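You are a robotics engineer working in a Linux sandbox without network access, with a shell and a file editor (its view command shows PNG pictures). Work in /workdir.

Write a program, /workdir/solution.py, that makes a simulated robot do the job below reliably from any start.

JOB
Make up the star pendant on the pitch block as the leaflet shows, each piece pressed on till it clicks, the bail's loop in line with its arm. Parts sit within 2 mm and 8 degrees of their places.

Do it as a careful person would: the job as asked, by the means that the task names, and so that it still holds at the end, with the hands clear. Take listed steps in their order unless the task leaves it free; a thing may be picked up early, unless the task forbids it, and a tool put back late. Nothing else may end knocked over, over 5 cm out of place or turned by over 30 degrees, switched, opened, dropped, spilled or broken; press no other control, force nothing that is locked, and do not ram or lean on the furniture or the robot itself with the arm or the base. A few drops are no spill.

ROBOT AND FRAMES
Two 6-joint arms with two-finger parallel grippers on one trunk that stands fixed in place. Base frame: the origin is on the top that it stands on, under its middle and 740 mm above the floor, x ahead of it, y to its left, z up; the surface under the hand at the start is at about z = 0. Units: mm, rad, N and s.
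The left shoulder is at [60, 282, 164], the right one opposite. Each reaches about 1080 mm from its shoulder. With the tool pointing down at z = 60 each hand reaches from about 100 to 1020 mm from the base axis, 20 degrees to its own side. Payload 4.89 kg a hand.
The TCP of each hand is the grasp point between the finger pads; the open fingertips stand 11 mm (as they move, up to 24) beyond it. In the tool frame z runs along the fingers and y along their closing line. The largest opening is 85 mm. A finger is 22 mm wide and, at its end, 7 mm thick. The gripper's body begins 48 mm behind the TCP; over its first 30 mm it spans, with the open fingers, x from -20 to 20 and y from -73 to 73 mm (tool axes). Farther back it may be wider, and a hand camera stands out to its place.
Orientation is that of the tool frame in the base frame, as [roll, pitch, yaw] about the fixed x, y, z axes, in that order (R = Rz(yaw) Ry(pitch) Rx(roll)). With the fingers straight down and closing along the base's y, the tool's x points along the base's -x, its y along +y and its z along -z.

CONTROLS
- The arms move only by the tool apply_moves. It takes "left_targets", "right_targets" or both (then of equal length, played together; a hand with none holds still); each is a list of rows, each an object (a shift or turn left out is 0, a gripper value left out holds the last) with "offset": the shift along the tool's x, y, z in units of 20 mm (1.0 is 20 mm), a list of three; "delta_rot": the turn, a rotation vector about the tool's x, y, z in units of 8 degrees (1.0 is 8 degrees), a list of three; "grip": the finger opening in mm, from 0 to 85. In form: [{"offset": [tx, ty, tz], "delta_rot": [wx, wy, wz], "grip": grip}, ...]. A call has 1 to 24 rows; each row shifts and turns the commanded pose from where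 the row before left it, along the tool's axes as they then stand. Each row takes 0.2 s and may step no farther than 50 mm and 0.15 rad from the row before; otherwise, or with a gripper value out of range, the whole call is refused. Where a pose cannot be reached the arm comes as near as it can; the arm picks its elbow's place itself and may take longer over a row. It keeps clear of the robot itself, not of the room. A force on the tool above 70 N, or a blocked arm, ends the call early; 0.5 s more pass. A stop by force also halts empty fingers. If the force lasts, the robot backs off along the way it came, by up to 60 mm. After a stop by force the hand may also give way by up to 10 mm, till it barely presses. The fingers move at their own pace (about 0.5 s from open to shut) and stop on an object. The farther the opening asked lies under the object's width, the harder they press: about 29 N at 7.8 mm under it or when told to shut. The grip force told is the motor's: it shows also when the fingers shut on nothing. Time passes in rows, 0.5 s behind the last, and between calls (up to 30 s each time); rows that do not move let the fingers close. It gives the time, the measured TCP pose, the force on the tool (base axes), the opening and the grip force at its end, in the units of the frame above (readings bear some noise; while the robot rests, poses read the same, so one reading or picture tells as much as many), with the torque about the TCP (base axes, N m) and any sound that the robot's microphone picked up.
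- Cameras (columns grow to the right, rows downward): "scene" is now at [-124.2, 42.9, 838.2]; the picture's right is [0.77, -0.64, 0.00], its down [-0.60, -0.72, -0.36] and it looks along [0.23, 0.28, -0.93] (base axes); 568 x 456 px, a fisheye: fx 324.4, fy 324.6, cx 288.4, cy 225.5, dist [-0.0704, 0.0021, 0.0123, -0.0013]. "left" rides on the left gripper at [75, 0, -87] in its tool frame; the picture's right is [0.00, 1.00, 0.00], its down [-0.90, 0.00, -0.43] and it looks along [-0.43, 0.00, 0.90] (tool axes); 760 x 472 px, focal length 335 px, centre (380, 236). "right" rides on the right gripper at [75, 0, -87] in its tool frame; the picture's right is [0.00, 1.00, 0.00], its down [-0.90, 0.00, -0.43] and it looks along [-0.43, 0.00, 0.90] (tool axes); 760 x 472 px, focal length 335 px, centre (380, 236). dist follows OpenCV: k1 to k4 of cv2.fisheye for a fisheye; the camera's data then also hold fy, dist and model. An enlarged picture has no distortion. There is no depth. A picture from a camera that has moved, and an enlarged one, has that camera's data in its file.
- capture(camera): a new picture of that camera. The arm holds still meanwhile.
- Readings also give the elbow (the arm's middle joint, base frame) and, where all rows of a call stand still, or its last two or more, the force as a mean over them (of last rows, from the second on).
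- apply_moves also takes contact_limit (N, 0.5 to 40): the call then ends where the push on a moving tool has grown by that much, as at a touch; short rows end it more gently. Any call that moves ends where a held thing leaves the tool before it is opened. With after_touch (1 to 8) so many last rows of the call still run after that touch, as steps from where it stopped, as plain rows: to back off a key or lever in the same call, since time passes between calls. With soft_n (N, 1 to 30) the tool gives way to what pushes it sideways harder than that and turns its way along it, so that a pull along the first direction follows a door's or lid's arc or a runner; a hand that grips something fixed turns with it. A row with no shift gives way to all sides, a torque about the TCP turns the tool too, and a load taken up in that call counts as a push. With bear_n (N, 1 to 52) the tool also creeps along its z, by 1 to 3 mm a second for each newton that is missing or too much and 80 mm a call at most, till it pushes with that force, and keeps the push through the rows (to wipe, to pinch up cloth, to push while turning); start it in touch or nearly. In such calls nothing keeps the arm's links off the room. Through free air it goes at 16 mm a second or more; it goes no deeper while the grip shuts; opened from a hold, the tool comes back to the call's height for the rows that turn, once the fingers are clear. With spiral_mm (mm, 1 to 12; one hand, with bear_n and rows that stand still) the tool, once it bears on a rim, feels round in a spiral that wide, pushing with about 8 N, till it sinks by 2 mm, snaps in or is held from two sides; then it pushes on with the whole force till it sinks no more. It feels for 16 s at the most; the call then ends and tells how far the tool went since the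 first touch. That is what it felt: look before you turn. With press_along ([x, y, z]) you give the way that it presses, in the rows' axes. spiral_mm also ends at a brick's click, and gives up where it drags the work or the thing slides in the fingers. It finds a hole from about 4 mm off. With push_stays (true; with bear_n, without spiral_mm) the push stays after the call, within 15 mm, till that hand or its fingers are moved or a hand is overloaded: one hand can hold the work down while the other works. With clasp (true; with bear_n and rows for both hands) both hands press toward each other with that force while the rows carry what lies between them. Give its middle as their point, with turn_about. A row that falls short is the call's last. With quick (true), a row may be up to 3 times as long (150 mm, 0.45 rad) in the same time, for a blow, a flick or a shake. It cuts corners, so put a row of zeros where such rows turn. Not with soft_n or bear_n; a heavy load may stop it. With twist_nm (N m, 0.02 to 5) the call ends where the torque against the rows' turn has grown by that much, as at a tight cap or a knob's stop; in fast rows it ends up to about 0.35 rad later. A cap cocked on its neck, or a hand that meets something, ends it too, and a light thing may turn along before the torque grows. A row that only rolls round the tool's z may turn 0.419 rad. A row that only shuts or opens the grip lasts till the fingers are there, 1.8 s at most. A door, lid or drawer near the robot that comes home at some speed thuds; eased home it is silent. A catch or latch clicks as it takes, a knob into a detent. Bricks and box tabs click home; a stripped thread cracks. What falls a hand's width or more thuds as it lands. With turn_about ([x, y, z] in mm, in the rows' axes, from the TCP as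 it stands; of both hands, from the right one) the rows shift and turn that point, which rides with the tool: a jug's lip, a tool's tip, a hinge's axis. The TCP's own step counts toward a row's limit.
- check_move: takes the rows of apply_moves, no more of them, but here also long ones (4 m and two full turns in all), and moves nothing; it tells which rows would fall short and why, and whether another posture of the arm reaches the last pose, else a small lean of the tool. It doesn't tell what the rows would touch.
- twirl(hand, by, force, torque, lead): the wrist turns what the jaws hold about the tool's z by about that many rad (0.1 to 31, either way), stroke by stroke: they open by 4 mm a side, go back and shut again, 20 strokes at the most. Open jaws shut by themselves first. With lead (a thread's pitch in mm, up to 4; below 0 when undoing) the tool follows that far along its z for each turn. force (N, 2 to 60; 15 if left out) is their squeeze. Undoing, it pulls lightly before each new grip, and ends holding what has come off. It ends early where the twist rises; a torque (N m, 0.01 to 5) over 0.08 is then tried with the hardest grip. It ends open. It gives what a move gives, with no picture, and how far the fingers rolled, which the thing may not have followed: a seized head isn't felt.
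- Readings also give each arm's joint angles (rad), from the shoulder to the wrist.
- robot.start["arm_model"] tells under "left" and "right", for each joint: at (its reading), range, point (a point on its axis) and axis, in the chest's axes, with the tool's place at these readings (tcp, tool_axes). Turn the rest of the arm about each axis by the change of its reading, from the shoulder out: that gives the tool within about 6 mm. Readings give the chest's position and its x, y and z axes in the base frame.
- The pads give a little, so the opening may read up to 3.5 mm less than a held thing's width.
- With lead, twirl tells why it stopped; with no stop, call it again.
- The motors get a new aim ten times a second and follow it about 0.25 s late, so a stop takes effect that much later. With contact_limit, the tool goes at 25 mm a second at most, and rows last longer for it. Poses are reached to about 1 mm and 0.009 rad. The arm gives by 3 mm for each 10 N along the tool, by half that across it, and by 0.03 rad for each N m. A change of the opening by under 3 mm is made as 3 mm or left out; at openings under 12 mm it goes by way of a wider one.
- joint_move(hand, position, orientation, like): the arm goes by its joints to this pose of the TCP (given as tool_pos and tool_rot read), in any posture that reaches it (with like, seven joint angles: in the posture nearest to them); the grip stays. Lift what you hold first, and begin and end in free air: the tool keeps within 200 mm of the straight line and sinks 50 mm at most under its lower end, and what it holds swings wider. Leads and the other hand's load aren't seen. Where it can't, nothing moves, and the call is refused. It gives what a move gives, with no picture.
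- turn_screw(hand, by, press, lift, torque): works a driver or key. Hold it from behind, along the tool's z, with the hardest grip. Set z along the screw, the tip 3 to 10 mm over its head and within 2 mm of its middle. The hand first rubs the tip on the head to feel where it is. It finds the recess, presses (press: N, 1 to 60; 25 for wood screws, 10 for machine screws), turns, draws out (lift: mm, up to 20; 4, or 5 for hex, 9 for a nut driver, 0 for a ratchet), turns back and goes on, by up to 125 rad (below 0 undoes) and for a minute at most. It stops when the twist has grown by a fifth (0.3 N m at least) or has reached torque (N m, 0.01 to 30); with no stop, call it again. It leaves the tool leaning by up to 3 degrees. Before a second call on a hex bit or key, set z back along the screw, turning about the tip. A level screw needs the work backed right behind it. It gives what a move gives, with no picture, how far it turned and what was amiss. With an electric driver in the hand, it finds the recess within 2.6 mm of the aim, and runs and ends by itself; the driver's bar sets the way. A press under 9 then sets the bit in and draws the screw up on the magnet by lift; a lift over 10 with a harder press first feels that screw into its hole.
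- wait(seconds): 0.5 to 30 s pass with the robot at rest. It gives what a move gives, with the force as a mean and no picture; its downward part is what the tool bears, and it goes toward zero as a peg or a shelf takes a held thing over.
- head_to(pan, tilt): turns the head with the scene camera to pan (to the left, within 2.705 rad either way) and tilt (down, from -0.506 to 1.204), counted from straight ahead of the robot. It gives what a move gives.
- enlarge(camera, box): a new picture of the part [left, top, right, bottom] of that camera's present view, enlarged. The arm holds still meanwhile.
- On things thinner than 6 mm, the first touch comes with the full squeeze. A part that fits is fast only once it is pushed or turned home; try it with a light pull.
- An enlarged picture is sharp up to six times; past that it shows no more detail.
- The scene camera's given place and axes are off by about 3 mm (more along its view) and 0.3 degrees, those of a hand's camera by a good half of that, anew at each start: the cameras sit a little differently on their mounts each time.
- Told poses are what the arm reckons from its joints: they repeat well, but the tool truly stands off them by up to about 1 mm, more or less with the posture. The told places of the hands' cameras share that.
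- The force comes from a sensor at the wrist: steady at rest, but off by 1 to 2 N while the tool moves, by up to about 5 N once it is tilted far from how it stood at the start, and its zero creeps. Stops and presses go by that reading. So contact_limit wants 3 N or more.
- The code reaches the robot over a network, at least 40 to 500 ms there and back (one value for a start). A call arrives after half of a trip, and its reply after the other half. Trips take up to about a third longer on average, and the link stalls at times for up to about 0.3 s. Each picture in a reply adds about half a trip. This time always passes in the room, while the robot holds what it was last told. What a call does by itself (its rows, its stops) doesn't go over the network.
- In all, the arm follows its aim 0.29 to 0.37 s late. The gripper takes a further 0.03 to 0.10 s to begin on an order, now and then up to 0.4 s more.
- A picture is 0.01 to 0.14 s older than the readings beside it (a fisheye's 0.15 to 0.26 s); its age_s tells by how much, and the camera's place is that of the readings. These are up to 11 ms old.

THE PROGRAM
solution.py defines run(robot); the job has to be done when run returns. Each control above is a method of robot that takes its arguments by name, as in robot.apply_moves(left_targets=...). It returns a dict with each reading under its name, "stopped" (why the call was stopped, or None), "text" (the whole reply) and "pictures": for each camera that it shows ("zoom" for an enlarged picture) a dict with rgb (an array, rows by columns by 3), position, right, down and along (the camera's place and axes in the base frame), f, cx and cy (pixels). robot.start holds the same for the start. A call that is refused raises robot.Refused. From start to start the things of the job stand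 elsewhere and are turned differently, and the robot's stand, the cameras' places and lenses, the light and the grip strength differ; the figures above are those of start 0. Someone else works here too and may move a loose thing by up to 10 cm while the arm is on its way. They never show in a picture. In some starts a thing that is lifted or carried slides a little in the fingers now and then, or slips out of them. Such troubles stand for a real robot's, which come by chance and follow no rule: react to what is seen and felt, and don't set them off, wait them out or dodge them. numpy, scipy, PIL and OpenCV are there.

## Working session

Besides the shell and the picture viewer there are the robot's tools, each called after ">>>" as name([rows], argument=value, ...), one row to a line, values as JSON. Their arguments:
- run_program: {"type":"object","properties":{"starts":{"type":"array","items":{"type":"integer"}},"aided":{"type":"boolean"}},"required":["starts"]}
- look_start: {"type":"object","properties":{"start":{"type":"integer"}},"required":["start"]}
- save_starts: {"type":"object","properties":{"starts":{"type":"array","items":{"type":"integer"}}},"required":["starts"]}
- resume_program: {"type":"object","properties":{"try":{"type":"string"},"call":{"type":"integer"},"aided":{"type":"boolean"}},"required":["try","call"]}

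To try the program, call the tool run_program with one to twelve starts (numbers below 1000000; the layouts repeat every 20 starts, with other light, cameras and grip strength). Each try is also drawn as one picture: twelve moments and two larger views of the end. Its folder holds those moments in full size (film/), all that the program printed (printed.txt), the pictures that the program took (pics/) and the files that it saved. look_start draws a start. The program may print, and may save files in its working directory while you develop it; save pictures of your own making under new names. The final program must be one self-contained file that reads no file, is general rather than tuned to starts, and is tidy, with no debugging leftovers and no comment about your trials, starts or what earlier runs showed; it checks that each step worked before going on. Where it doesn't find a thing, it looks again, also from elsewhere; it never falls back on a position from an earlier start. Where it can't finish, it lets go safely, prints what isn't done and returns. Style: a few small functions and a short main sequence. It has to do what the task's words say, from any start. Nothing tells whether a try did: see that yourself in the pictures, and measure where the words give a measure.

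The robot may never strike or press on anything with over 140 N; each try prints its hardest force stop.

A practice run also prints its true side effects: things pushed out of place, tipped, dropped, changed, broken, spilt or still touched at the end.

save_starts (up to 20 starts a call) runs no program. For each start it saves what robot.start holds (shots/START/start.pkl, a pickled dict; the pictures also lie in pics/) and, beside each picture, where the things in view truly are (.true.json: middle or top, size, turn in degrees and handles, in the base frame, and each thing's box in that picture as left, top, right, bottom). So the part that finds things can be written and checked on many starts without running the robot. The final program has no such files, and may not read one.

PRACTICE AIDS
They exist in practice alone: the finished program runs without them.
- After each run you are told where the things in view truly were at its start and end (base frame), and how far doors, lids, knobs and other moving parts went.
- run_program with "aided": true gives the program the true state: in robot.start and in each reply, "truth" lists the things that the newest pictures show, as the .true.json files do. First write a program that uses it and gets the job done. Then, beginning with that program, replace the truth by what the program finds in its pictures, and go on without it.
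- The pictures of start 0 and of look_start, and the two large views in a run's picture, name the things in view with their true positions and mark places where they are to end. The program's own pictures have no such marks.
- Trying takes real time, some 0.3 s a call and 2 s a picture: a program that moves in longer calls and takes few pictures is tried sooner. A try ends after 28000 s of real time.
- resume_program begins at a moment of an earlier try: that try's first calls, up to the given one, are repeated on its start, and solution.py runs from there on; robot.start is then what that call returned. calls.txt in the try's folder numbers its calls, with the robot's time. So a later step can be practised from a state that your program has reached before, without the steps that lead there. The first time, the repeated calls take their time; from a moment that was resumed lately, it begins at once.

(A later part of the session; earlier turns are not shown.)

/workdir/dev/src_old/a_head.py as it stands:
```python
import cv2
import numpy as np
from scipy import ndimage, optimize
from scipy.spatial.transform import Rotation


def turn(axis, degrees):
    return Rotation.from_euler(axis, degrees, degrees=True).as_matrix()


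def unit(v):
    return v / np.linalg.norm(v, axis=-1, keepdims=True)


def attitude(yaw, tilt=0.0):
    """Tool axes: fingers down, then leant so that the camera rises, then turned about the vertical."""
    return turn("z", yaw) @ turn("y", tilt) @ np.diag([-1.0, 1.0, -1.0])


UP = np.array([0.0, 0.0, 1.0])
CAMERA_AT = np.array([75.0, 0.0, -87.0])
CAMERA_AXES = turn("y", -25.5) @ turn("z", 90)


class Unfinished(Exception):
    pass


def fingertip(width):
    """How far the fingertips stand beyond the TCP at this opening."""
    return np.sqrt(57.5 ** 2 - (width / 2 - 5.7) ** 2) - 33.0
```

```bash
cd /workdir/dev; ls; wc -l src/*; cat src/a_head.py src/b_hand.py
```

```text
an.py
ba.py
ba2.py
ba3.py
base.py
build.sh
dims.py
e1.py
e10.py
e11.py
e2.py
e3.py
e4.py
e5.py
e6.py
e7.py
e8.py
e9.py
lg.sh
lg2.sh
lib.py
pl.py
r1.pk
r1.py
r2.py
r3.py
r4.py
r5.py
r6.py
r7.py
r8.py
show.py
src
src_old
src_v1
t1.py
t10.py
t11.py
t12.py
t13.py
t2.py
t3.py
t4.py
t5.py
t6.py
t7.py
t8.py
t9.py
tr.py
   76 src/a_head.py
  124 src/b_hand.py
  122 src/c_outline.py
  165 src/d_shapes.py
   96 src/e_bench.py
  129 src/f_looking.py
   87 src/g_grasps.py
  181 src/h_steps.py
   71 src/i_star.py
   26 src/j_main.py
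   89 src/zdev.py
 1166 total
"""Make up the star pendant on the pitch block.

Lengths are in mm and angles in degrees. A pose is (x, y, z, yaw) in the base frame. The star's own
frame has its origin in the bezel and its y toward the bail. A piece's origin is the middle of its base.
"""
import re
from collections import namedtuple

import cv2
import numpy as np
from scipy import ndimage, optimize
from scipy.spatial.transform import Rotation

LEAFLET_STEPS = [("amethyst", 0, 0), ("garnet", 0, 25), ("garnet", 0, -25), ("turquoise", 25, 0), ("turquoise", -25, 0),
                 ("moonstone", 0, -41), ("ball", 0, 41), ("ball", 41, 0), ("ball", -41, 0), ("ball", 0, -56),
                 ("bail", 0, 55.5)]
FELT_Z, STAR_ON_TRAY_Z, PITCH_Z, STAR_Z = 6.0, 14.3, 23.7, 24.2
UP = np.array([0.0, 0.0, 1.0])
CAMERA_AT = np.array([75.0, 0.0, -87.0])

Spot = namedtuple("Spot", "colour point strength")
Piece = namedtuple("Piece", "kind base heading tip")
Grasp = namedtuple("Grasp", "point yaw tilt at width")


class Setback(Exception):
    """A step went wrong; the message says how."""


def turn(axis, degrees):
    return Rotation.from_euler(axis, degrees, degrees=True).as_matrix()


def unit(v):
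    return v / np.linalg.norm(v, axis=-1, keepdims=True)


def wrap(angle):
    return (angle + 180) % 360 - 180


def apart(a, b):
    """The level distance between points."""
    return np.linalg.norm(np.asarray(a)[..., :2] - np.asarray(b)[..., :2], axis=-1)


def placed(pose, points):
    """Points of a thing with this pose, in the base frame."""
    return np.asarray(points, float) @ turn("z", pose[3]).T + pose[:3]


def lean(heading, tip):
    """Axes of a piece that is tipped by `tip` toward `heading`."""
    return turn("z", heading) @ turn("y", tip)


def attitude(yaw, tilt=0.0):
    """Tool axes: fingers down, then leant so that the camera rises, then turned about the vertical."""
    return lean(yaw, tilt) * [-1, 1, -1]


def tool_pose(point, yaw, tilt, at):
    """The TCP's position and axes when the tool's point `at` is at `point`."""
    return point - attitude(yaw, tilt) @ at, attitude(yaw, tilt)


def pad_point(x, depth, width, y=0.0):
    """The tool point that lies `depth` behind the fingertips at this opening."""
    return np.array([x, y, np.sqrt(57.5 ** 2 - (width / 2 - 5.7) ** 2) - 33.0 - depth])


def sight_point(distance, aside):
    """The tool point at this distance from the camera, `aside` degrees from the tool's z toward the fingers."""
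    return CAMERA_AT + turn("y", -aside) @ UP * distance


# Hands and their cameras

class View:
    """A picture of a hand camera, with the camera's corrected pose."""

    def __init__(self, picture, mount):
        self.rgb = picture["rgb"].astype(np.float32)
        self.f, self.centre = picture["f"], np.array([picture["cx"], picture["cy"]]) - 0.5
        axes = np.column_stack([picture["right"], picture["down"], picture["along"]])
        self.told_axes, self.told_origin = Rotation.from_matrix(axes).as_matrix(), np.array(picture["position"], float)
        self.correct(mount)

    def correct(self, mount):
        self.origin = self.told_origin + self.told_axes @ mount[:3]
        self.axes = self.told_axes @ Rotation.from_rotvec(mount[3:], degrees=True).as_matrix()

    def project(self, points):
        q = (points - self.origin) @ self.axes
        return self.centre + self.f * q[..., :2] / q[..., 2:]

    def lift(self, pixels, z):
        """The points at height z that these pixels show."""
        rays = (pixels - self.centre) / self.f @ self.axes[:, :2].T + self.axes[:, 2]
        return self.origin + rays * ((z - self.origin[2]) / rays[..., 2])[..., None]

    def sample(self, image, points):
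        pixels = self.project(points).astype(np.float32)
        return cv2.remap(image, pixels, None, cv2.INTER_LINEAR, borderValue=(np.nan,) * 3)

    def plan(self, z, reach, step):
        """A level grid round the picture's middle (x grows with the column, y with the row) and its colours."""
        steps = np.arange(-reach, reach, step)
        grid = self.lift(np.array([380, 236]), z) + np.dstack([*np.meshgrid(steps, steps), np.zeros((len(steps),) * 2)])
        return grid, self.sample(self.rgb, grid)


class Hand:
    """One arm. Moves name a point `at` of the tool and the place where it is to go."""

    def __init__(self, robot, side):
        self.robot, self.side = robot, side
        self.foot = np.array(robot.start["arm_model"][side]["point"][0][:2])
        self.mount, self.clicked, self.yaw, self.aim = np.zeros(6), False, 0.0, (0.0, 0.0)
        self.read(robot.start)

    def read(self, reply):
        self.pos = np.array(reply[self.side + "_tool_pos"], float)
        self.rot = Rotation.from_euler("xyz", reply[self.side + "_tool_rot"]).as_matrix()
        self.yaw += wrap(np.degrees(np.arctan2(-self.rot[0, 1], self.rot[1, 1])) - self.yaw)
        self.tilt = np.degrees(np.arctan2(self.rot[2, 0], -self.rot[2, 2]))
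        self.width, self.squeeze = reply[self.side + "_width"], reply[self.side + "_gripper_force"]
        self.clicked |= bool(re.search("heard:.*(snap|click)", reply["text"]))

    def where(self, at):
        return self.pos + self.rot @ at

    def bearing(self, point):
        """The yaw that is the middle of the wrist's range at this point."""
        x, y = point[:2] - self.foot
        return np.degrees(np.arctan2(y, x) + np.sign(self.foot[1]) * np.arcsin(133 / max(np.hypot(x, y), 133)))

    def wound(self, yaw, point):
        """The same yaw, counted within the wrist's range."""
        return self.bearing(point) + wrap(yaw - self.bearing(point))

    def path(self, point, yaw, tilt, at, step=40.0, turn_step=7.0):
        """Poses of the TCP, as (position, axes), on the straight way to a pose."""
        slant = Rotation.from_matrix(attitude(self.yaw, self.tilt).T @ self.rot).as_rotvec()
        start, end = np.r_[self.where(at), self.yaw, self.tilt, slant], np.r_[point, yaw, tilt, 0, 0, 0]
        way, swing = np.linalg.norm((end - start)[:3]), np.linalg.norm((end - start)[3:5]) + np.degrees(np.linalg.norm(slant))
        count = int(max((way + np.radians(swing) * np.linalg.norm(at)) / step, swing / turn_step)) + 1
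        stations = np.linspace(start, end, count + 1)[1:]
        axes = [attitude(*station[3:5]) @ Rotation.from_rotvec(station[5:]).as_matrix() for station in stations]
        return [(station[:3] - rot @ at, rot) for station, rot in zip(stations, axes)]

    def rows(self, poses):
        return [{"offset": list(rot.T @ (new_pos - pos) / 20),
                 "delta_rot": list(Rotation.from_matrix(rot.T @ new_rot).as_rotvec(degrees=True) / 8)}
                for (pos, rot), (new_pos, new_rot) in zip([(self.pos, self.rot)] + poses, poses)]

    def reaches(self, point, yaw, tilt, at):
        rows = self.rows(self.path(point, yaw, tilt, at, 150, 40))
        return "fall short" not in self.robot.check_move(**{self.side + "_targets": rows})["text"]

    def play(self, rows, **options):
        """Run rows; returns why they were stopped, if they were."""
        for first in range(0, len(rows), 24):
            reply = self.robot.apply_moves(**{self.side + "_targets": rows[first:first + 24]}, **options)
            self.read(reply)
            if reply["stopped"]:
                return reply["stopped"]

    def move(self, point, yaw=None, tilt=None, at=(0, 0, 0), step=40.0, **options):
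        """A yaw or tilt that is left out stays as it was last asked."""
        self.aim = self.aim[0] if yaw is None else yaw, self.aim[1] if tilt is None else tilt
        return self.play(self.rows(self.path(point, *self.aim, at, step)) + [{}], **options)

    def lower(self, point, at, step=2.0, yaw=None):
        """Go down gently till something is touched; returns how far above the point that was."""
        self.move(point, yaw, at=at, step=step, contact_limit=3.5)
        return self.where(at)[2] - point[2]

    def rise(self, by):
        self.move(self.pos + UP * by, self.yaw, self.tilt, step=12)

    def grip(self, width):
        self.play([{"grip": float(width)}, {}])

    def holds(self):
        return self.width > 1.5 and self.squeeze > 5

    def look(self, point, zoom):
        """An enlarged picture centred on `point`, as far as the camera's field allows."""
        q = (turn("y", -25.5) @ turn("z", 90)).T @ (self.rot.T @ (point - self.pos) - CAMERA_AT)
        size = np.array([760, 472])
        half = size / 2 / zoom
        centre = np.clip(size / 2 + 335 * q[:2] / q[2], half, size - half)
        box = [int(round(v)) for v in (*(centre - half), *(centre + half))]
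        return View(self.robot.enlarge(camera=self.side, box=box)["pictures"]["zoom"], self.mount)

    def look_down(self, zoom):
        return self.look(self.where(CAMERA_AT) - UP * 100, zoom)
```

```bash
cd /workdir/dev; cat src/c_outline.py src/d_shapes.py
```

```text
# Flat things: the recess, the star, the tray's felt and the leaflet's foot

def star_outline(inset, starts, ends):
    """Points and outward normals along the sides of the four arms."""
    points, normals = [], []
    for angle, waist, start, end in zip((0, 90, 180, 270), (46, 46, 61.5, 46), starts, ends):
        along = np.arange(start, end, 1.0)
        half = 4.65 + 11.8 * (np.maximum(waist - along, 0) / (waist - 16.45)) ** 2.2
        for side in (1, -1):
            normal = unit(np.column_stack([side + 0 * half, -np.gradient(half), 0 * half]))
            point = np.column_stack([side * half, along, 0 * half]) - inset * normal
            points.append(point @ turn("z", angle).T)
            normals.append(normal @ turn("z", angle).T)
    return np.vstack(points), np.vstack(normals)


def rectangle(half_x, half_y):
    """Points and outward normals round a rectangle."""
    points, normals = [], []
    for angle, (reach, half) in zip((0, 90, 180, 270), [(half_x, half_y), (half_y, half_x)] * 2):
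        along = np.arange(-half, half, 1.5)
        points.append(np.column_stack([reach + 0 * along, along, 0 * along]) @ turn("z", angle).T)
        normals.append(np.tile(turn("z", angle)[:, 0], (len(along), 1)))
    return np.vstack(points), np.vstack(normals)


RECESS = star_outline(0.0, [17.5] * 4, (70, 60, 72, 60))
RECESS_ENDS = star_outline(0.0, (66, 52, 67, 52), (73, 62, 74, 62))
STAR = star_outline(0.45, [17.5] * 4, (59, 45, 61, 45))
PITCH = tuple(map(np.vstack, zip(RECESS, rectangle(63, 74))))
FELT = rectangle(85.7, 65.7)
LEAFLET_FOOT = tuple(part[:280] for part in rectangle(0, 210))


def brightness(rgb):
    return np.sqrt(rgb[..., 1] + rgb[..., 2])


def darkness(rgb):
    return -np.sqrt(rgb[..., 0])


def edge_field(image):
    """Each pixel's edge direction as a doubled angle, and its squared strength."""
    down, right = np.nan_to_num(np.gradient(image.reshape(*image.shape[:2], -1), axis=(0, 1)))
    return np.dstack([(right ** 2 - down ** 2).sum(-1), (2 * right * down).sum(-1)]), (right ** 2 + down ** 2).sum(-1)


def search_outline(view, outline, z, yaws, faint=0.06, avoid=None):
    """The pose in which an outline best meets the edges anywhere in a picture, and how well."""
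    grid, rgb = view.plan(z, 450, 1.8)
    field, strength = edge_field(cv2.GaussianBlur(np.log(rgb + 20), (0, 0), 0.8))
    field = (field / (strength + faint ** 2)[..., None]).astype(np.float32)
    if avoid is not None:
        field[apart(grid, avoid) < 85] = 0
    half = int(np.linalg.norm(outline[0], axis=1).max() / 1.8) + 1
    best = None, -1
    for yaw in yaws:
        points, normals = (part @ turn("z", yaw).T for part in outline)
        columns, rows = np.rint(points[:, :2].T / 1.8 + half).astype(int)
        angle = 2 * np.arctan2(normals[:, 1], normals[:, 0])
        pattern = np.zeros((2 * half + 1, 2 * half + 1, 2), np.float32)
        np.add.at(pattern, (rows, columns), np.column_stack([np.cos(angle), np.sin(angle)]) / len(angle))
        _, score, _, (column, row) = cv2.minMaxLoc(cv2.matchTemplate(field, pattern, cv2.TM_CCORR))
        if score > best[1]:
            best = np.r_[grid[row + half, column + half], yaw], score
    return best


def outline_in(view, outline, pose, depth):
    """The outline as the view sees it: the far walls of a recess show their foot."""
    points, normals = placed(pose, outline[0]), outline[1] @ turn("z", pose[3]).T
    points[((view.origin - points) * normals).sum(1) < 0, 2] -= depth
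    return points, normals


def edges_in(view, image, points, normals, reach):
    """For each point, the pixel of the steepest fall along its normal, and whether there is one."""
    steps = np.arange(-reach - 0.3, reach + 0.31, 0.04)
    tracks = points[:, None] + normals[:, None] * steps[:, None]
    fall = -ndimage.gaussian_filter1d(view.sample(image, tracks), 3, axis=1, order=1, mode="nearest")
    seen = np.isfinite(fall).all(1)
    fall = np.nan_to_num(fall)
    seen &= fall.max(1) > 0.25 * np.percentile(fall.max(1), 80)
    return view.project(tracks[np.arange(len(points)), fall.argmax(1)]), seen


def fit_outline(views, outline, pose, channel=brightness, depth=0.0, hand=None, reaches=(4.0, 1.5, 0.6)):
    """Fit an outline's pose at its known height and, if a hand is given, the mount of that hand's camera.

    Returns the pose and the share of the outline that was found in its place."""
    images = [channel(view.rgb) for view in views]
    guess = np.r_[pose, hand.mount] if hand else np.array(pose, float)
    prior = np.array([0.01, 0.01, 0.01, 0.01, 0.05, 0.05, 0.05, 0.5, 0.5, 0.5])[:len(guess)]

    def pose_of(x):
        return np.r_[x[:2], pose[2], x[3]]

    def misses(x):
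        found = []
        for view, (pixels, seen) in zip(views, edges):
            if hand:
                view.correct(x[4:])
            points, normals = outline_in(view, outline, pose_of(x), depth)
            found.append(((view.lift(pixels, points[:, 2]) - points) * normals).sum(1)[seen])
        return np.concatenate(found)

    x = guess
    for reach in reaches:
        edges = [edges_in(view, image, *outline_in(view, outline, pose_of(x), depth), reach) for view, image in zip(views, images)]
        x = optimize.least_squares(lambda x: np.r_[misses(x), prior * (x - guess)], x, loss="cauchy", f_scale=reach / 4).x
    share = (abs(misses(x)) < 0.6 * reaches[-1]).sum() / len(views) / len(outline[0])
    if hand:
        hand.mount = x[4:]
    return pose_of(x), share


def fit_either_way(views, outline, pose, depth=0.0):
    """Fit an outline that looks much the same when turned half round."""
    return max((fit_outline(views, outline, pose + [0, 0, 0, flip], depth=depth) for flip in (0, 180)), key=lambda fit: fit[1])


# The small pieces

def lathe(profile, metal):
    """Surface points of a turned part: rows of place, normal and whether it is polished metal."""
    rows = []
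    for a, b in zip(np.array(profile, float)[:-1], np.array(profile, float)[1:]):
        outward, upward = unit(b - a)[::-1] * [1, -1]
        for r, z in np.linspace(a, b, int(np.linalg.norm(b - a) / 0.12) + 1, endpoint=False):
            angles = np.linspace(0, 2 * np.pi, int(r * 50) + 1, endpoint=False)
            x, y = np.cos(angles), np.sin(angles)
            rows.append(np.column_stack([r * x, r * y, z + 0 * x, outward * x, outward * y, upward + 0 * x, metal + 0 * x]))
    return np.vstack(rows).astype(np.float32)


def arc(radius, height, z, start=0, end=90, middle=0):
    angles = np.radians(np.linspace(start, end, 25))
    return list(zip(middle + radius * np.cos(angles), z + height * np.sin(angles)))


def cup(radius, height, top=0):
    return lathe(BORE + [(radius - 0.5, 0), (radius, 0.5), (radius, height - 0.4), (radius - 0.4, height), (top, height)], 1)


BORE = [(0, 4), (1.15, 4), (1.15, 1), (2.15, 0)]
LOOP = lathe(arc(1.35, 1.35, 0, -180, 180, 4.7), 1)[:, [2, 1, 0, 5, 4, 3, 6]] + np.float32([0, 0, 12.6, 0, 0, 0, 0])
SETTING = np.vstack([cup(6, 7.5, 5.2), lathe(arc(5.2, 4.7, 7.5), 0)])
SHAPES = {
    "amethyst": lathe([(0, 0), (9.5, 0), (10.3, 0.8)] + arc(10.3, 6.15, 10.2), 0),
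    "garnet": SETTING,
    "turquoise": SETTING,
    "moonstone": np.vstack([cup(4.92, 7.85, 4.3), lathe(arc(4.3, 4.25, 7.85), 0)]),
    "ball": lathe(BORE + arc(4.92, 4.92, 4, -54.4), 1),
    "bail": np.vstack([cup(4.12, 7.7), LOOP]),
}
RESTS = {"amethyst": (0, 90, 169, 180), "ball": (0,), "bail": (0, 101)}
SILVER = ("moonstone", "ball", "bail")
TIPPED_BALL = 85


def cloud(piece):
    """A thinned set of the piece's surface points."""
    return SHAPES[piece.kind][::61, :3] @ lean(piece.heading, piece.tip).T + piece.base


def tints(rgb):
    """How much each pixel shows each stone's colour, from 0 to 1; the picture's usual brightness is 1."""
    red, green, blue = cv2.GaussianBlur(rgb, (0, 0), 1.0).transpose(2, 0, 1)
    excess = {"garnet": red - 2.2 * np.maximum(green, blue), "turquoise": np.minimum(green, blue) - 1.5 * red,
              "amethyst": np.minimum(red, blue) - 1.4 * green}
    return {colour: np.clip(20 * more / (red + green + blue + 0.3), 0, 1) for colour, more in excess.items()}


def spots_in(view):
    """Places that may be pieces: small patches of a stone's colour, and small bright ones."""
    grid, rgb = view.plan(9.0, 240, 0.5)
    inside = ndimage.minimum_filter(np.isfinite(rgb[..., 0]), 9)
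    rgb = np.nan_to_num(rgb) / np.median(rgb[inside], 0).mean()
    maps = {colour: cv2.morphologyEx(image, cv2.MORPH_TOPHAT, np.ones((51, 51))) for colour, image in tints(rgb).items()}
    white, lines = (rgb * np.float32([1, 1, 1.1])).min(-1), 0
    for angle in range(0, 180, 15):
        end = np.rint(25 * turn("z", angle)[:2, 0]).astype(int)
        line = cv2.line(np.zeros((51, 51), np.uint8), tuple(25 - end), tuple(25 + end), 1)
        lines = np.maximum(lines, cv2.morphologyEx(white, cv2.MORPH_OPEN, line))
    maps["silver"] = np.clip(white - lines - 0.1, 0, 0.6)
    spots = []
    for colour, image in maps.items():
        image = cv2.GaussianBlur(image * inside, (0, 0), 10 if colour == "amethyst" else 6)
        peaks = (image == ndimage.maximum_filter(image, 17)) & (image > (0.03 if colour == "silver" else 0.1))
        spots += [Spot(colour, point, strength) for point, strength in zip(grid[peaks], image[peaks])]
    return spots


def sharp_edges(image, blur, faint):
    """Directions of the sharp edges, as doubled angles; faint ones count nearly as much as strong ones."""
    field, strength = edge_field(cv2.GaussianBlur(image, (0, 0), blur) - cv2.GaussianBlur(image, (0, 0), 2.5 * blur))
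    return field / (ndimage.maximum_filter(strength, 7) + faint ** 2)[..., None]


def features(view, colour):
    """A close-up's edges and its patches of this colour, at half size."""
    image = np.log(view.rgb + 15)
    patches = image[..., 2] if colour == "silver" else tints(view.rgb / np.median(view.rgb))[colour] + image[..., 0] / 50
    return [cv2.resize(part, (380, 236), interpolation=cv2.INTER_AREA) for part in (sharp_edges(image, 1.1, 0.008), patches)]


def sketch(view, piece):
    """The features that a piece would show, and the corner of that part of the halved picture.

    Polished metal is pale where it mirrors the room above the table."""
    shape, axes, eye = SHAPES[piece.kind], lean(piece.heading, piece.tip), unit(view.origin - piece.base)
    shape = shape[shape[:, 3:6] @ (axes.T @ eye) > -0.1]
    shape = shape[np.argsort(shape[:, :3] @ (axes.T @ eye))]
    normals, metal = shape[:, 3:6] @ axes.T, shape[:, 6]
    pale = (2 * (normals @ eye) * normals[:, 2] - eye[2] > -0.25) * (piece.kind in SILVER)
    pixels = np.rint((view.project(shape[:, :3] @ axes.T + piece.base) - 0.5) / 2).astype(int)
    corner = pixels.min(0) - 10
    shade, patches = np.zeros((2, *(pixels.max(0) - corner + 11)[::-1]), np.float32)
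    columns, rows = (pixels - corner).T
    shade[rows, columns], patches[rows, columns] = 2 - metal + 0.7 * normals @ eye, np.maximum(1 - metal, pale)
    return sharp_edges(shade, 0.7, 0.06), patches, corner


def match(views, seen, guesses, side, up, step):
    """The guess that best meets the features seen when shifted within `side` and `up`: its score and the piece."""
    across, upward = np.arange(-side, side + 1e-6, step), np.arange(-up, up + 1e-6, step)
    shifts = np.stack(np.meshgrid(across, across, upward), -1).reshape(len(across), -1, 3)
    moves = [(view.project(guesses[0].base + shifts) - view.project(guesses[0].base)) / 2 for view in views]
    best = -np.inf, None
    for guess in guesses:
        total = 0
        for view, (seen_edges, seen_patches), move in zip(views, seen, moves):
            edges, patches, corner = sketch(view, guess)
            scores = cv2.matchTemplate(seen_edges, edges, cv2.TM_CCORR) - 0.12 * np.linalg.norm(edges, axis=-1).sum()
            scores += 60 * cv2.matchTemplate(seen_patches, patches, cv2.TM_CCOEFF_NORMED)
            total += cv2.remap(scores, (move + corner).astype(np.float32), None, cv2.INTER_CUBIC, borderValue=-99) / len(views)
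        if total.max() > best[0]:
            best = total.max(), guess._replace(base=guess.base + shifts.reshape(-1, 3)[total.argmax()])
    return best


def resting(kind, heading, tip, point):
    """A piece that lies on the floor at this point."""
    points = SHAPES[kind][:, :3] @ lean(heading, tip).T
    return Piece(kind, point - [*(points.min(0) + points.max(0))[:2] / 2, points[:, 2].min()], heading, tip)


def middle(piece):
    """The point of the floor under the middle of a piece."""
    return piece.base - resting(piece.kind, piece.heading, piece.tip, np.zeros(3)).base


def fit_piece(views, seen, kind, point):
    """How a piece of this kind would lie near this point of the floor: its score and the piece."""
    guesses = [resting(kind, heading, tip, point) for tip in RESTS.get(kind, (0, 90))
               for heading in (range(0, 360, 15) if 0 < tip < 180 else range(0, 180, 15) if kind == "bail" else [0])]
    _, rough = match(views, seen, guesses, 8, 1.25, 0.25)
    swings = np.arange(-9, 10, 1.5) if 0 < rough.tip < 180 or kind == "bail" else [0]
    return match(views, seen, [resting(kind, rough.heading + swing, rough.tip, middle(rough)) for swing in swings], 0.8, 0.6, 0.05)


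def rim_edge(view, centre, heading):
    """How sharp an edge the view shows along the rim of the flat of a ball that is tipped this way."""
    axis, eye = lean(heading, TIPPED_BALL)[:, 2], unit(view.origin - centre)
    near, swing = unit(eye - axis * (axis @ eye)), np.linspace(-0.9, 0.9, 40)[:, None, None]
    rim = centre + 2.87 * (np.cos(swing) * near + np.sin(swing) * np.cross(axis, near))
    profiles = np.log(view.sample(view.rgb, rim - axis * np.arange(3, 5, 0.03)[:, None]) + 15).mean(-1)
    fall = np.subtract(*(ndimage.gaussian_filter1d(profiles, blur, order=1) for blur in (1.5, 5)))[:, 22:45]
    return abs((np.sign(fall) * np.sqrt(abs(fall))).mean(0)).max() if axis @ eye < 0.3 else np.nan


def ball_attitude(views, ball):
    """A ball shows its flat only when it has tipped over."""
    sharpness = np.ma.masked_invalid([[rim_edge(view, ball.base + UP * 4, heading) for view in views] for heading in range(0, 360, 3)]).mean(1)
    return ball._replace(heading=3 * sharpness.argmax(), tip=TIPPED_BALL) if sharpness.max() > 0.18 else ball


def identify(views, colour, point):
    """The piece that the close-ups show near this point of the floor, if any."""
    seen = [features(view, colour) for view in views]
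    score, piece = max((fit_piece(views, seen, kind, point) for kind in (SILVER if colour == "silver" else [colour])), key=lambda fit: fit[0])
    if score > 22:
        centre = np.r_[middle(piece)[:2], point[2]]
        piece = ball_attitude(views, piece) if piece.kind == "ball" else piece
        return resting(piece.kind, piece.heading, piece.tip, centre)
```

```bash
cd /workdir/dev; cat src/e_bench.py src/f_looking.py
```

```text
# The bench: what stands where, and how the hands get about on it

def gripper_gap(obstacles, pose, width, opening):
    """How far a hand with its TCP in this pose stays from the obstacles while it shuts from `opening` to `width`."""
    tip, half = pad_point(0, 0, opening)[2], opening / 2
    boxes = np.array([[-11, 11, width / 2, half + 7.5, tip - 19, tip], [-12, 12, -99, half + 13, -27, tip - 19],
                      [-20, 20, -99, max(62, half + 35), -80, -20], [-50, 50, -99, 50, -300, -80],
                      [40, 100, -99, 45, -115, -70]])
    inside = (obstacles - pose[0]) @ pose[1]
    inside[:, 1] = abs(inside[:, 1])
    return np.maximum(boxes[:, ::2] - inside[:, None], inside[:, None] - boxes[:, 1::2]).max(-1).min(initial=99)


def rim(pose, half_x, half_y, z):
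    return placed([*pose[:2], z, pose[3]], rectangle(half_x, half_y)[0])


def ring(centre, radius, height):
    return centre + UP * height + radius * turn("z", np.arange(0, 360, 10))[:, :, 0]


def local(pose, point):
    """A point of the base frame in the frame of a thing with this pose."""
    return (point - pose[:3]) @ turn("z", pose[3])


class Bench:
    """Where things stand, as last seen."""

    def __init__(self, robot):
        self.left, self.right = Hand(robot, "left"), Hand(robot, "right")
        self.block = self.star = self.tray = self.leaflet = None
        self.spots, self.examined, self.fitted, self.last_left = [], [], [], None

    def floor(self, point):
        """The point of the block, the tray's felt or the table below this one."""
        for pose, half in ((self.block, (68, 79)), (self.tray, (93, 73))):
            if (abs(local(pose, point))[:2] < half).all():
                return np.r_[point[:2], pose[2]]
        return np.r_[point[:2], 0.0]

    def seat(self, x, y):
        """Where the base of a piece comes to sit at this place of the star."""
        return placed(self.star, [x, y, 0])

    def leaflet_faces(self):
        along, up = (part.ravel() for part in np.meshgrid(np.arange(-216, 217, 12), np.arange(0, 266, 12)))
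        return placed(self.leaflet, np.vstack([np.column_stack([96 + side * 96 * (1 - up / 265), along, up]) for side in (-1, 1)]))

    def known(self, point):
        """What close-ups have shown near this point: a list of pieces, with None for nothing."""
        return [piece for there, piece in self.examined
                if (apart(cloud(piece), point).min() < 2.5 if piece else apart(there, point) < 4)]

    def obstacles(self, own):
        """Points of all that stands round the points `own`, without the piece that is there."""
        pins = [(x, y, 4) for x in (-63, -21, 21, 63) for y in (-42, 0, 42)]
        parts = [self.leaflet_faces(), placed(self.tray, pins), rim(self.block, 67, 78, 24), ring(self.seat(0, 0), 12.5, 6)]
        parts += [rim(self.tray, 89 + more, 69 + more, 13) for more in (0, 3, 6)]
        parts += [ring(self.seat(x, y), 1, 4) for _, x, y in LEAFLET_STEPS[1:]]
        parts += [cloud(Piece(kind, self.seat(x, y), self.star[3], 0)) for kind, x, y in self.fitted]
        for spot in self.spots:
            if apart(own, spot.point).min() > 2.5:
                known = self.known(spot.point)
                if known and known[-1]:
                    parts.append(cloud(known[-1]))
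                elif not known and spot.strength > 0.1:
                    size = (11, 17) if spot.colour == "amethyst" else (6.5, 12)
                    parts += [ring(self.floor(spot.point), size[0] * share, size[1]) for share in (0.5, 1)]
        points = np.vstack(parts)
        return points[apart(points, own[0]) < 330]

    def travel(self, hand, point, yaw, tilt=0.0, at=(0, 0, 0)):
        """Move through the air; where the hand would sweep the leaflet, it turns nearer to the robot."""
        faces = self.leaflet_faces()
        if min(gripper_gap(faces, pose, 0, hand.width) for pose in hand.path(point, yaw, tilt, at)) < 4:
            back = turn("z", self.leaflet[3]) @ [-100, 0, 20]
            hand.move(hand.pos + back)
            hand.move(point + back, yaw, tilt, at)
        for _ in range(2):
            if stopped := hand.move(point, yaw, tilt, at):
                raise Setback(stopped)
            if np.linalg.norm(hand.where(at) - point) < 5:
                return
        raise Setback(f"the {hand.side} hand did not get where it was sent")

    def view(self, hand, point, distance, aside, zoom, yaw=0.0, tilt=0.0):
        self.travel(hand, point, yaw, tilt, sight_point(distance, aside))
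        return hand.look(point, zoom)

    def park(self, hand):
        if hand.pos[2] < 120:
            hand.rise(120 - hand.pos[2])
        self.travel(hand, np.array([330.0, 330, 420] if hand is self.left else [330.0, -300, 300]), 0)


# Looking for things

def survey(bench):
    """Find the block, the star, the tray and the leaflet from high above."""
    hand = bench.right
    for each in (bench.left, hand):
        each.move([*each.pos[:2], 390])
    bench.left.move([400, 330, 420], 0)
    for stand in ([275, 100, 360], [300, 0, 420], [300, 180, 420]):
        hand.move(stand, 0)
        view = hand.look_down(1)
        bench.block, block = search_outline(view, PITCH, PITCH_Z, range(-180, 180, 3))
        bench.star, star = search_outline(view, STAR, STAR_ON_TRAY_Z, range(-180, 180, 3), avoid=bench.block)
        bench.tray, tray = search_outline(view, FELT, FELT_Z, range(-180, 0, 2))
        bench.leaflet, leaflet = search_outline(view, LEAFLET_FOOT, 0, range(-40, 41), 0.2)
        if min(block, star, tray) > 0.55 and leaflet > 0.3:
            return
    raise Setback("the block, the star, the tray and the leaflet were not all found")


def search_block(bench, hand):
    """Look from high above for the block, which is no longer where it was."""
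    for shift in (0, 60):
        view = bench.view(hand, bench.block[:3] + [shift, 0, 0], 360, 3, 1, 0, 3)
        pose, score = search_outline(view, PITCH, PITCH_Z, bench.block[3] + np.arange(-60, 61, 2))
        if score > 0.45:
            bench.block = pose
            return
    raise Setback("the block was not found again")


def calibrate(bench, hand):
    """Measure how the camera sits on the hand from views of the empty recess all round."""
    for _ in range(4):
        point = bench.block[:3]
        block, share = fit_either_way([bench.view(hand, point, 230, 15, 1.8, 0, 15)], RECESS, bench.block, 1.5)
        if share > 0.5:
            stands = [(175, 22, -150), (170, 5, -75), (175, 22, 0), (230, 10, 0), (175, 22, 75), (170, 5, 150)]
            views = [bench.view(hand, point, distance, aside, distance / 130, hand.bearing(point) + swing)
                     for distance, aside, swing in stands]
            hand.mount = np.zeros(6)
            bench.block, share = fit_outline(views, RECESS, block, depth=1.5, hand=hand)
            if min(fit_outline([view], RECESS, bench.block, depth=1.5, reaches=[0.6])[1] for view in views) > 0.3:
                return
        search_block(bench, hand)
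    raise Setback("the recess could not be measured")


def measure_tray(bench, view):
    tray, share = fit_outline([view], FELT, bench.tray, darkness, reaches=(9, 4, 1.5))
    if share < 0.7:
        rough, _ = search_outline(bench.right.look_down(1), FELT, FELT_Z, bench.tray[3] + np.arange(-60, 61, 2))
        tray, share = fit_outline([view], FELT, rough, darkness, reaches=(9, 4, 1.5))
    if share > 0.4:
        bench.tray = tray


def scan(bench, centre):
    """Note the spots in a view from above this point, except those of the leaflet and of what is fitted."""
    view = bench.view(bench.right, centre, 400, 14, 2.15, 0, 14)
    if apart(centre, bench.tray) < 1:
        measure_tray(bench, view)
    spots = [spot._replace(point=view.lift(view.project(spot.point), bench.floor(spot.point)[2] + 6)) for spot in spots_in(view)]
    fitted = [bench.seat(x, y) for _, x, y in bench.fitted]
    stones = [spot.point for spot in spots if spot.colour != "silver" and spot.strength > 0.3]
    bench.spots = []
    for spot in spots:
        behind, along, _ = local(bench.leaflet, spot.point)
        taken = fitted + stones * (spot.colour == "silver")
        if (behind < -1 or abs(along) > 225) and all(apart(spot.point, other) > 8 for other in taken):
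            bench.spots.append(spot)


def likely_spots(bench, colour):
    """Spots of this colour in view after view: first where a piece was last left, then clear ones, then any."""
    if (centre := bench.last_left) is not None:
        bench.last_left = None
        scan(bench, centre * [1, 1, 0])
        yield from sorted((spot for spot in bench.spots if spot.colour == colour and apart(spot.point, centre) < 18),
                          key=lambda spot: -spot.strength)[:2]
    for fussy in (True, False, False):
        for shift in ((0, 0, 0), (60, -220, 0), (0, 220, 0), (-130, -30, 0), (130, -60, 0)):
            scan(bench, bench.tray[:3] + shift)
            spots = sorted((spot for spot in bench.spots if spot.colour == colour), key=lambda spot: -spot.strength)
            yield from [spot for spot in spots if not fussy or spot.strength > 0.1 and bench.floor(spot.point)[2] < PITCH_Z][:20]
        bench.examined = []


def viewpoints(bench, point, at, count):
    """Yaws, well apart, from which the camera can come close and see the point unhidden."""
    hand, obstacles, worth = bench.right, bench.obstacles(point[None]), {}
    for yaw in hand.bearing(point) + np.arange(-150, 151, 15):
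        ray = attitude(yaw) @ unit(CAMERA_AT - at)
        along = (obstacles - point) @ ray
        hidden = np.linalg.norm(obstacles - point - along[:, None] * ray, axis=1)[along > 0].min(initial=8)
        if gripper_gap(obstacles, tool_pose(point, yaw, 0, at), 0, 30) > 6:
            worth[yaw] = hidden - abs(yaw - hand.yaw) / 200
    chosen = []
    for yaw in sorted(worth, key=worth.get, reverse=True):
        if len(chosen) < count and all(abs(wrap(yaw - other)) >= 100 for other in chosen) and hand.reaches(point, yaw, 0, at):
            chosen.append(yaw)
            yield yaw


def examine(bench, spot):
    """Take close-ups of a spot, one from straight above, and tell what lies there."""
    floor = bench.floor(spot.point)
    point = floor + UP * 6
    views = [bench.view(bench.right, point, distance, aside, 6, yaw) for distance, aside, count in ((160, 0, 1), (180, 27, 2))
             for yaw in viewpoints(bench, point, sight_point(distance, aside), count)]
    piece = identify(views, spot.colour, floor) if views else None
    if piece and any(apart(middle(piece), bench.seat(x, y)) < 6 for _, x, y in bench.fitted):
        piece = None
    bench.examined.append((point, piece))
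    return piece


def find(bench, kind):
    """A loose piece of this kind, measured just now."""
    bench.right.grip(30)
    for spot in likely_spots(bench, "silver" if kind in SILVER else kind):
        known = bench.known(spot.point)
        if not known or known[-1] and known[-1].kind == kind:
            piece = examine(bench, spot)
            if piece and piece.kind == kind:
                return piece
    raise Setback(f"no loose {kind} was found")
```

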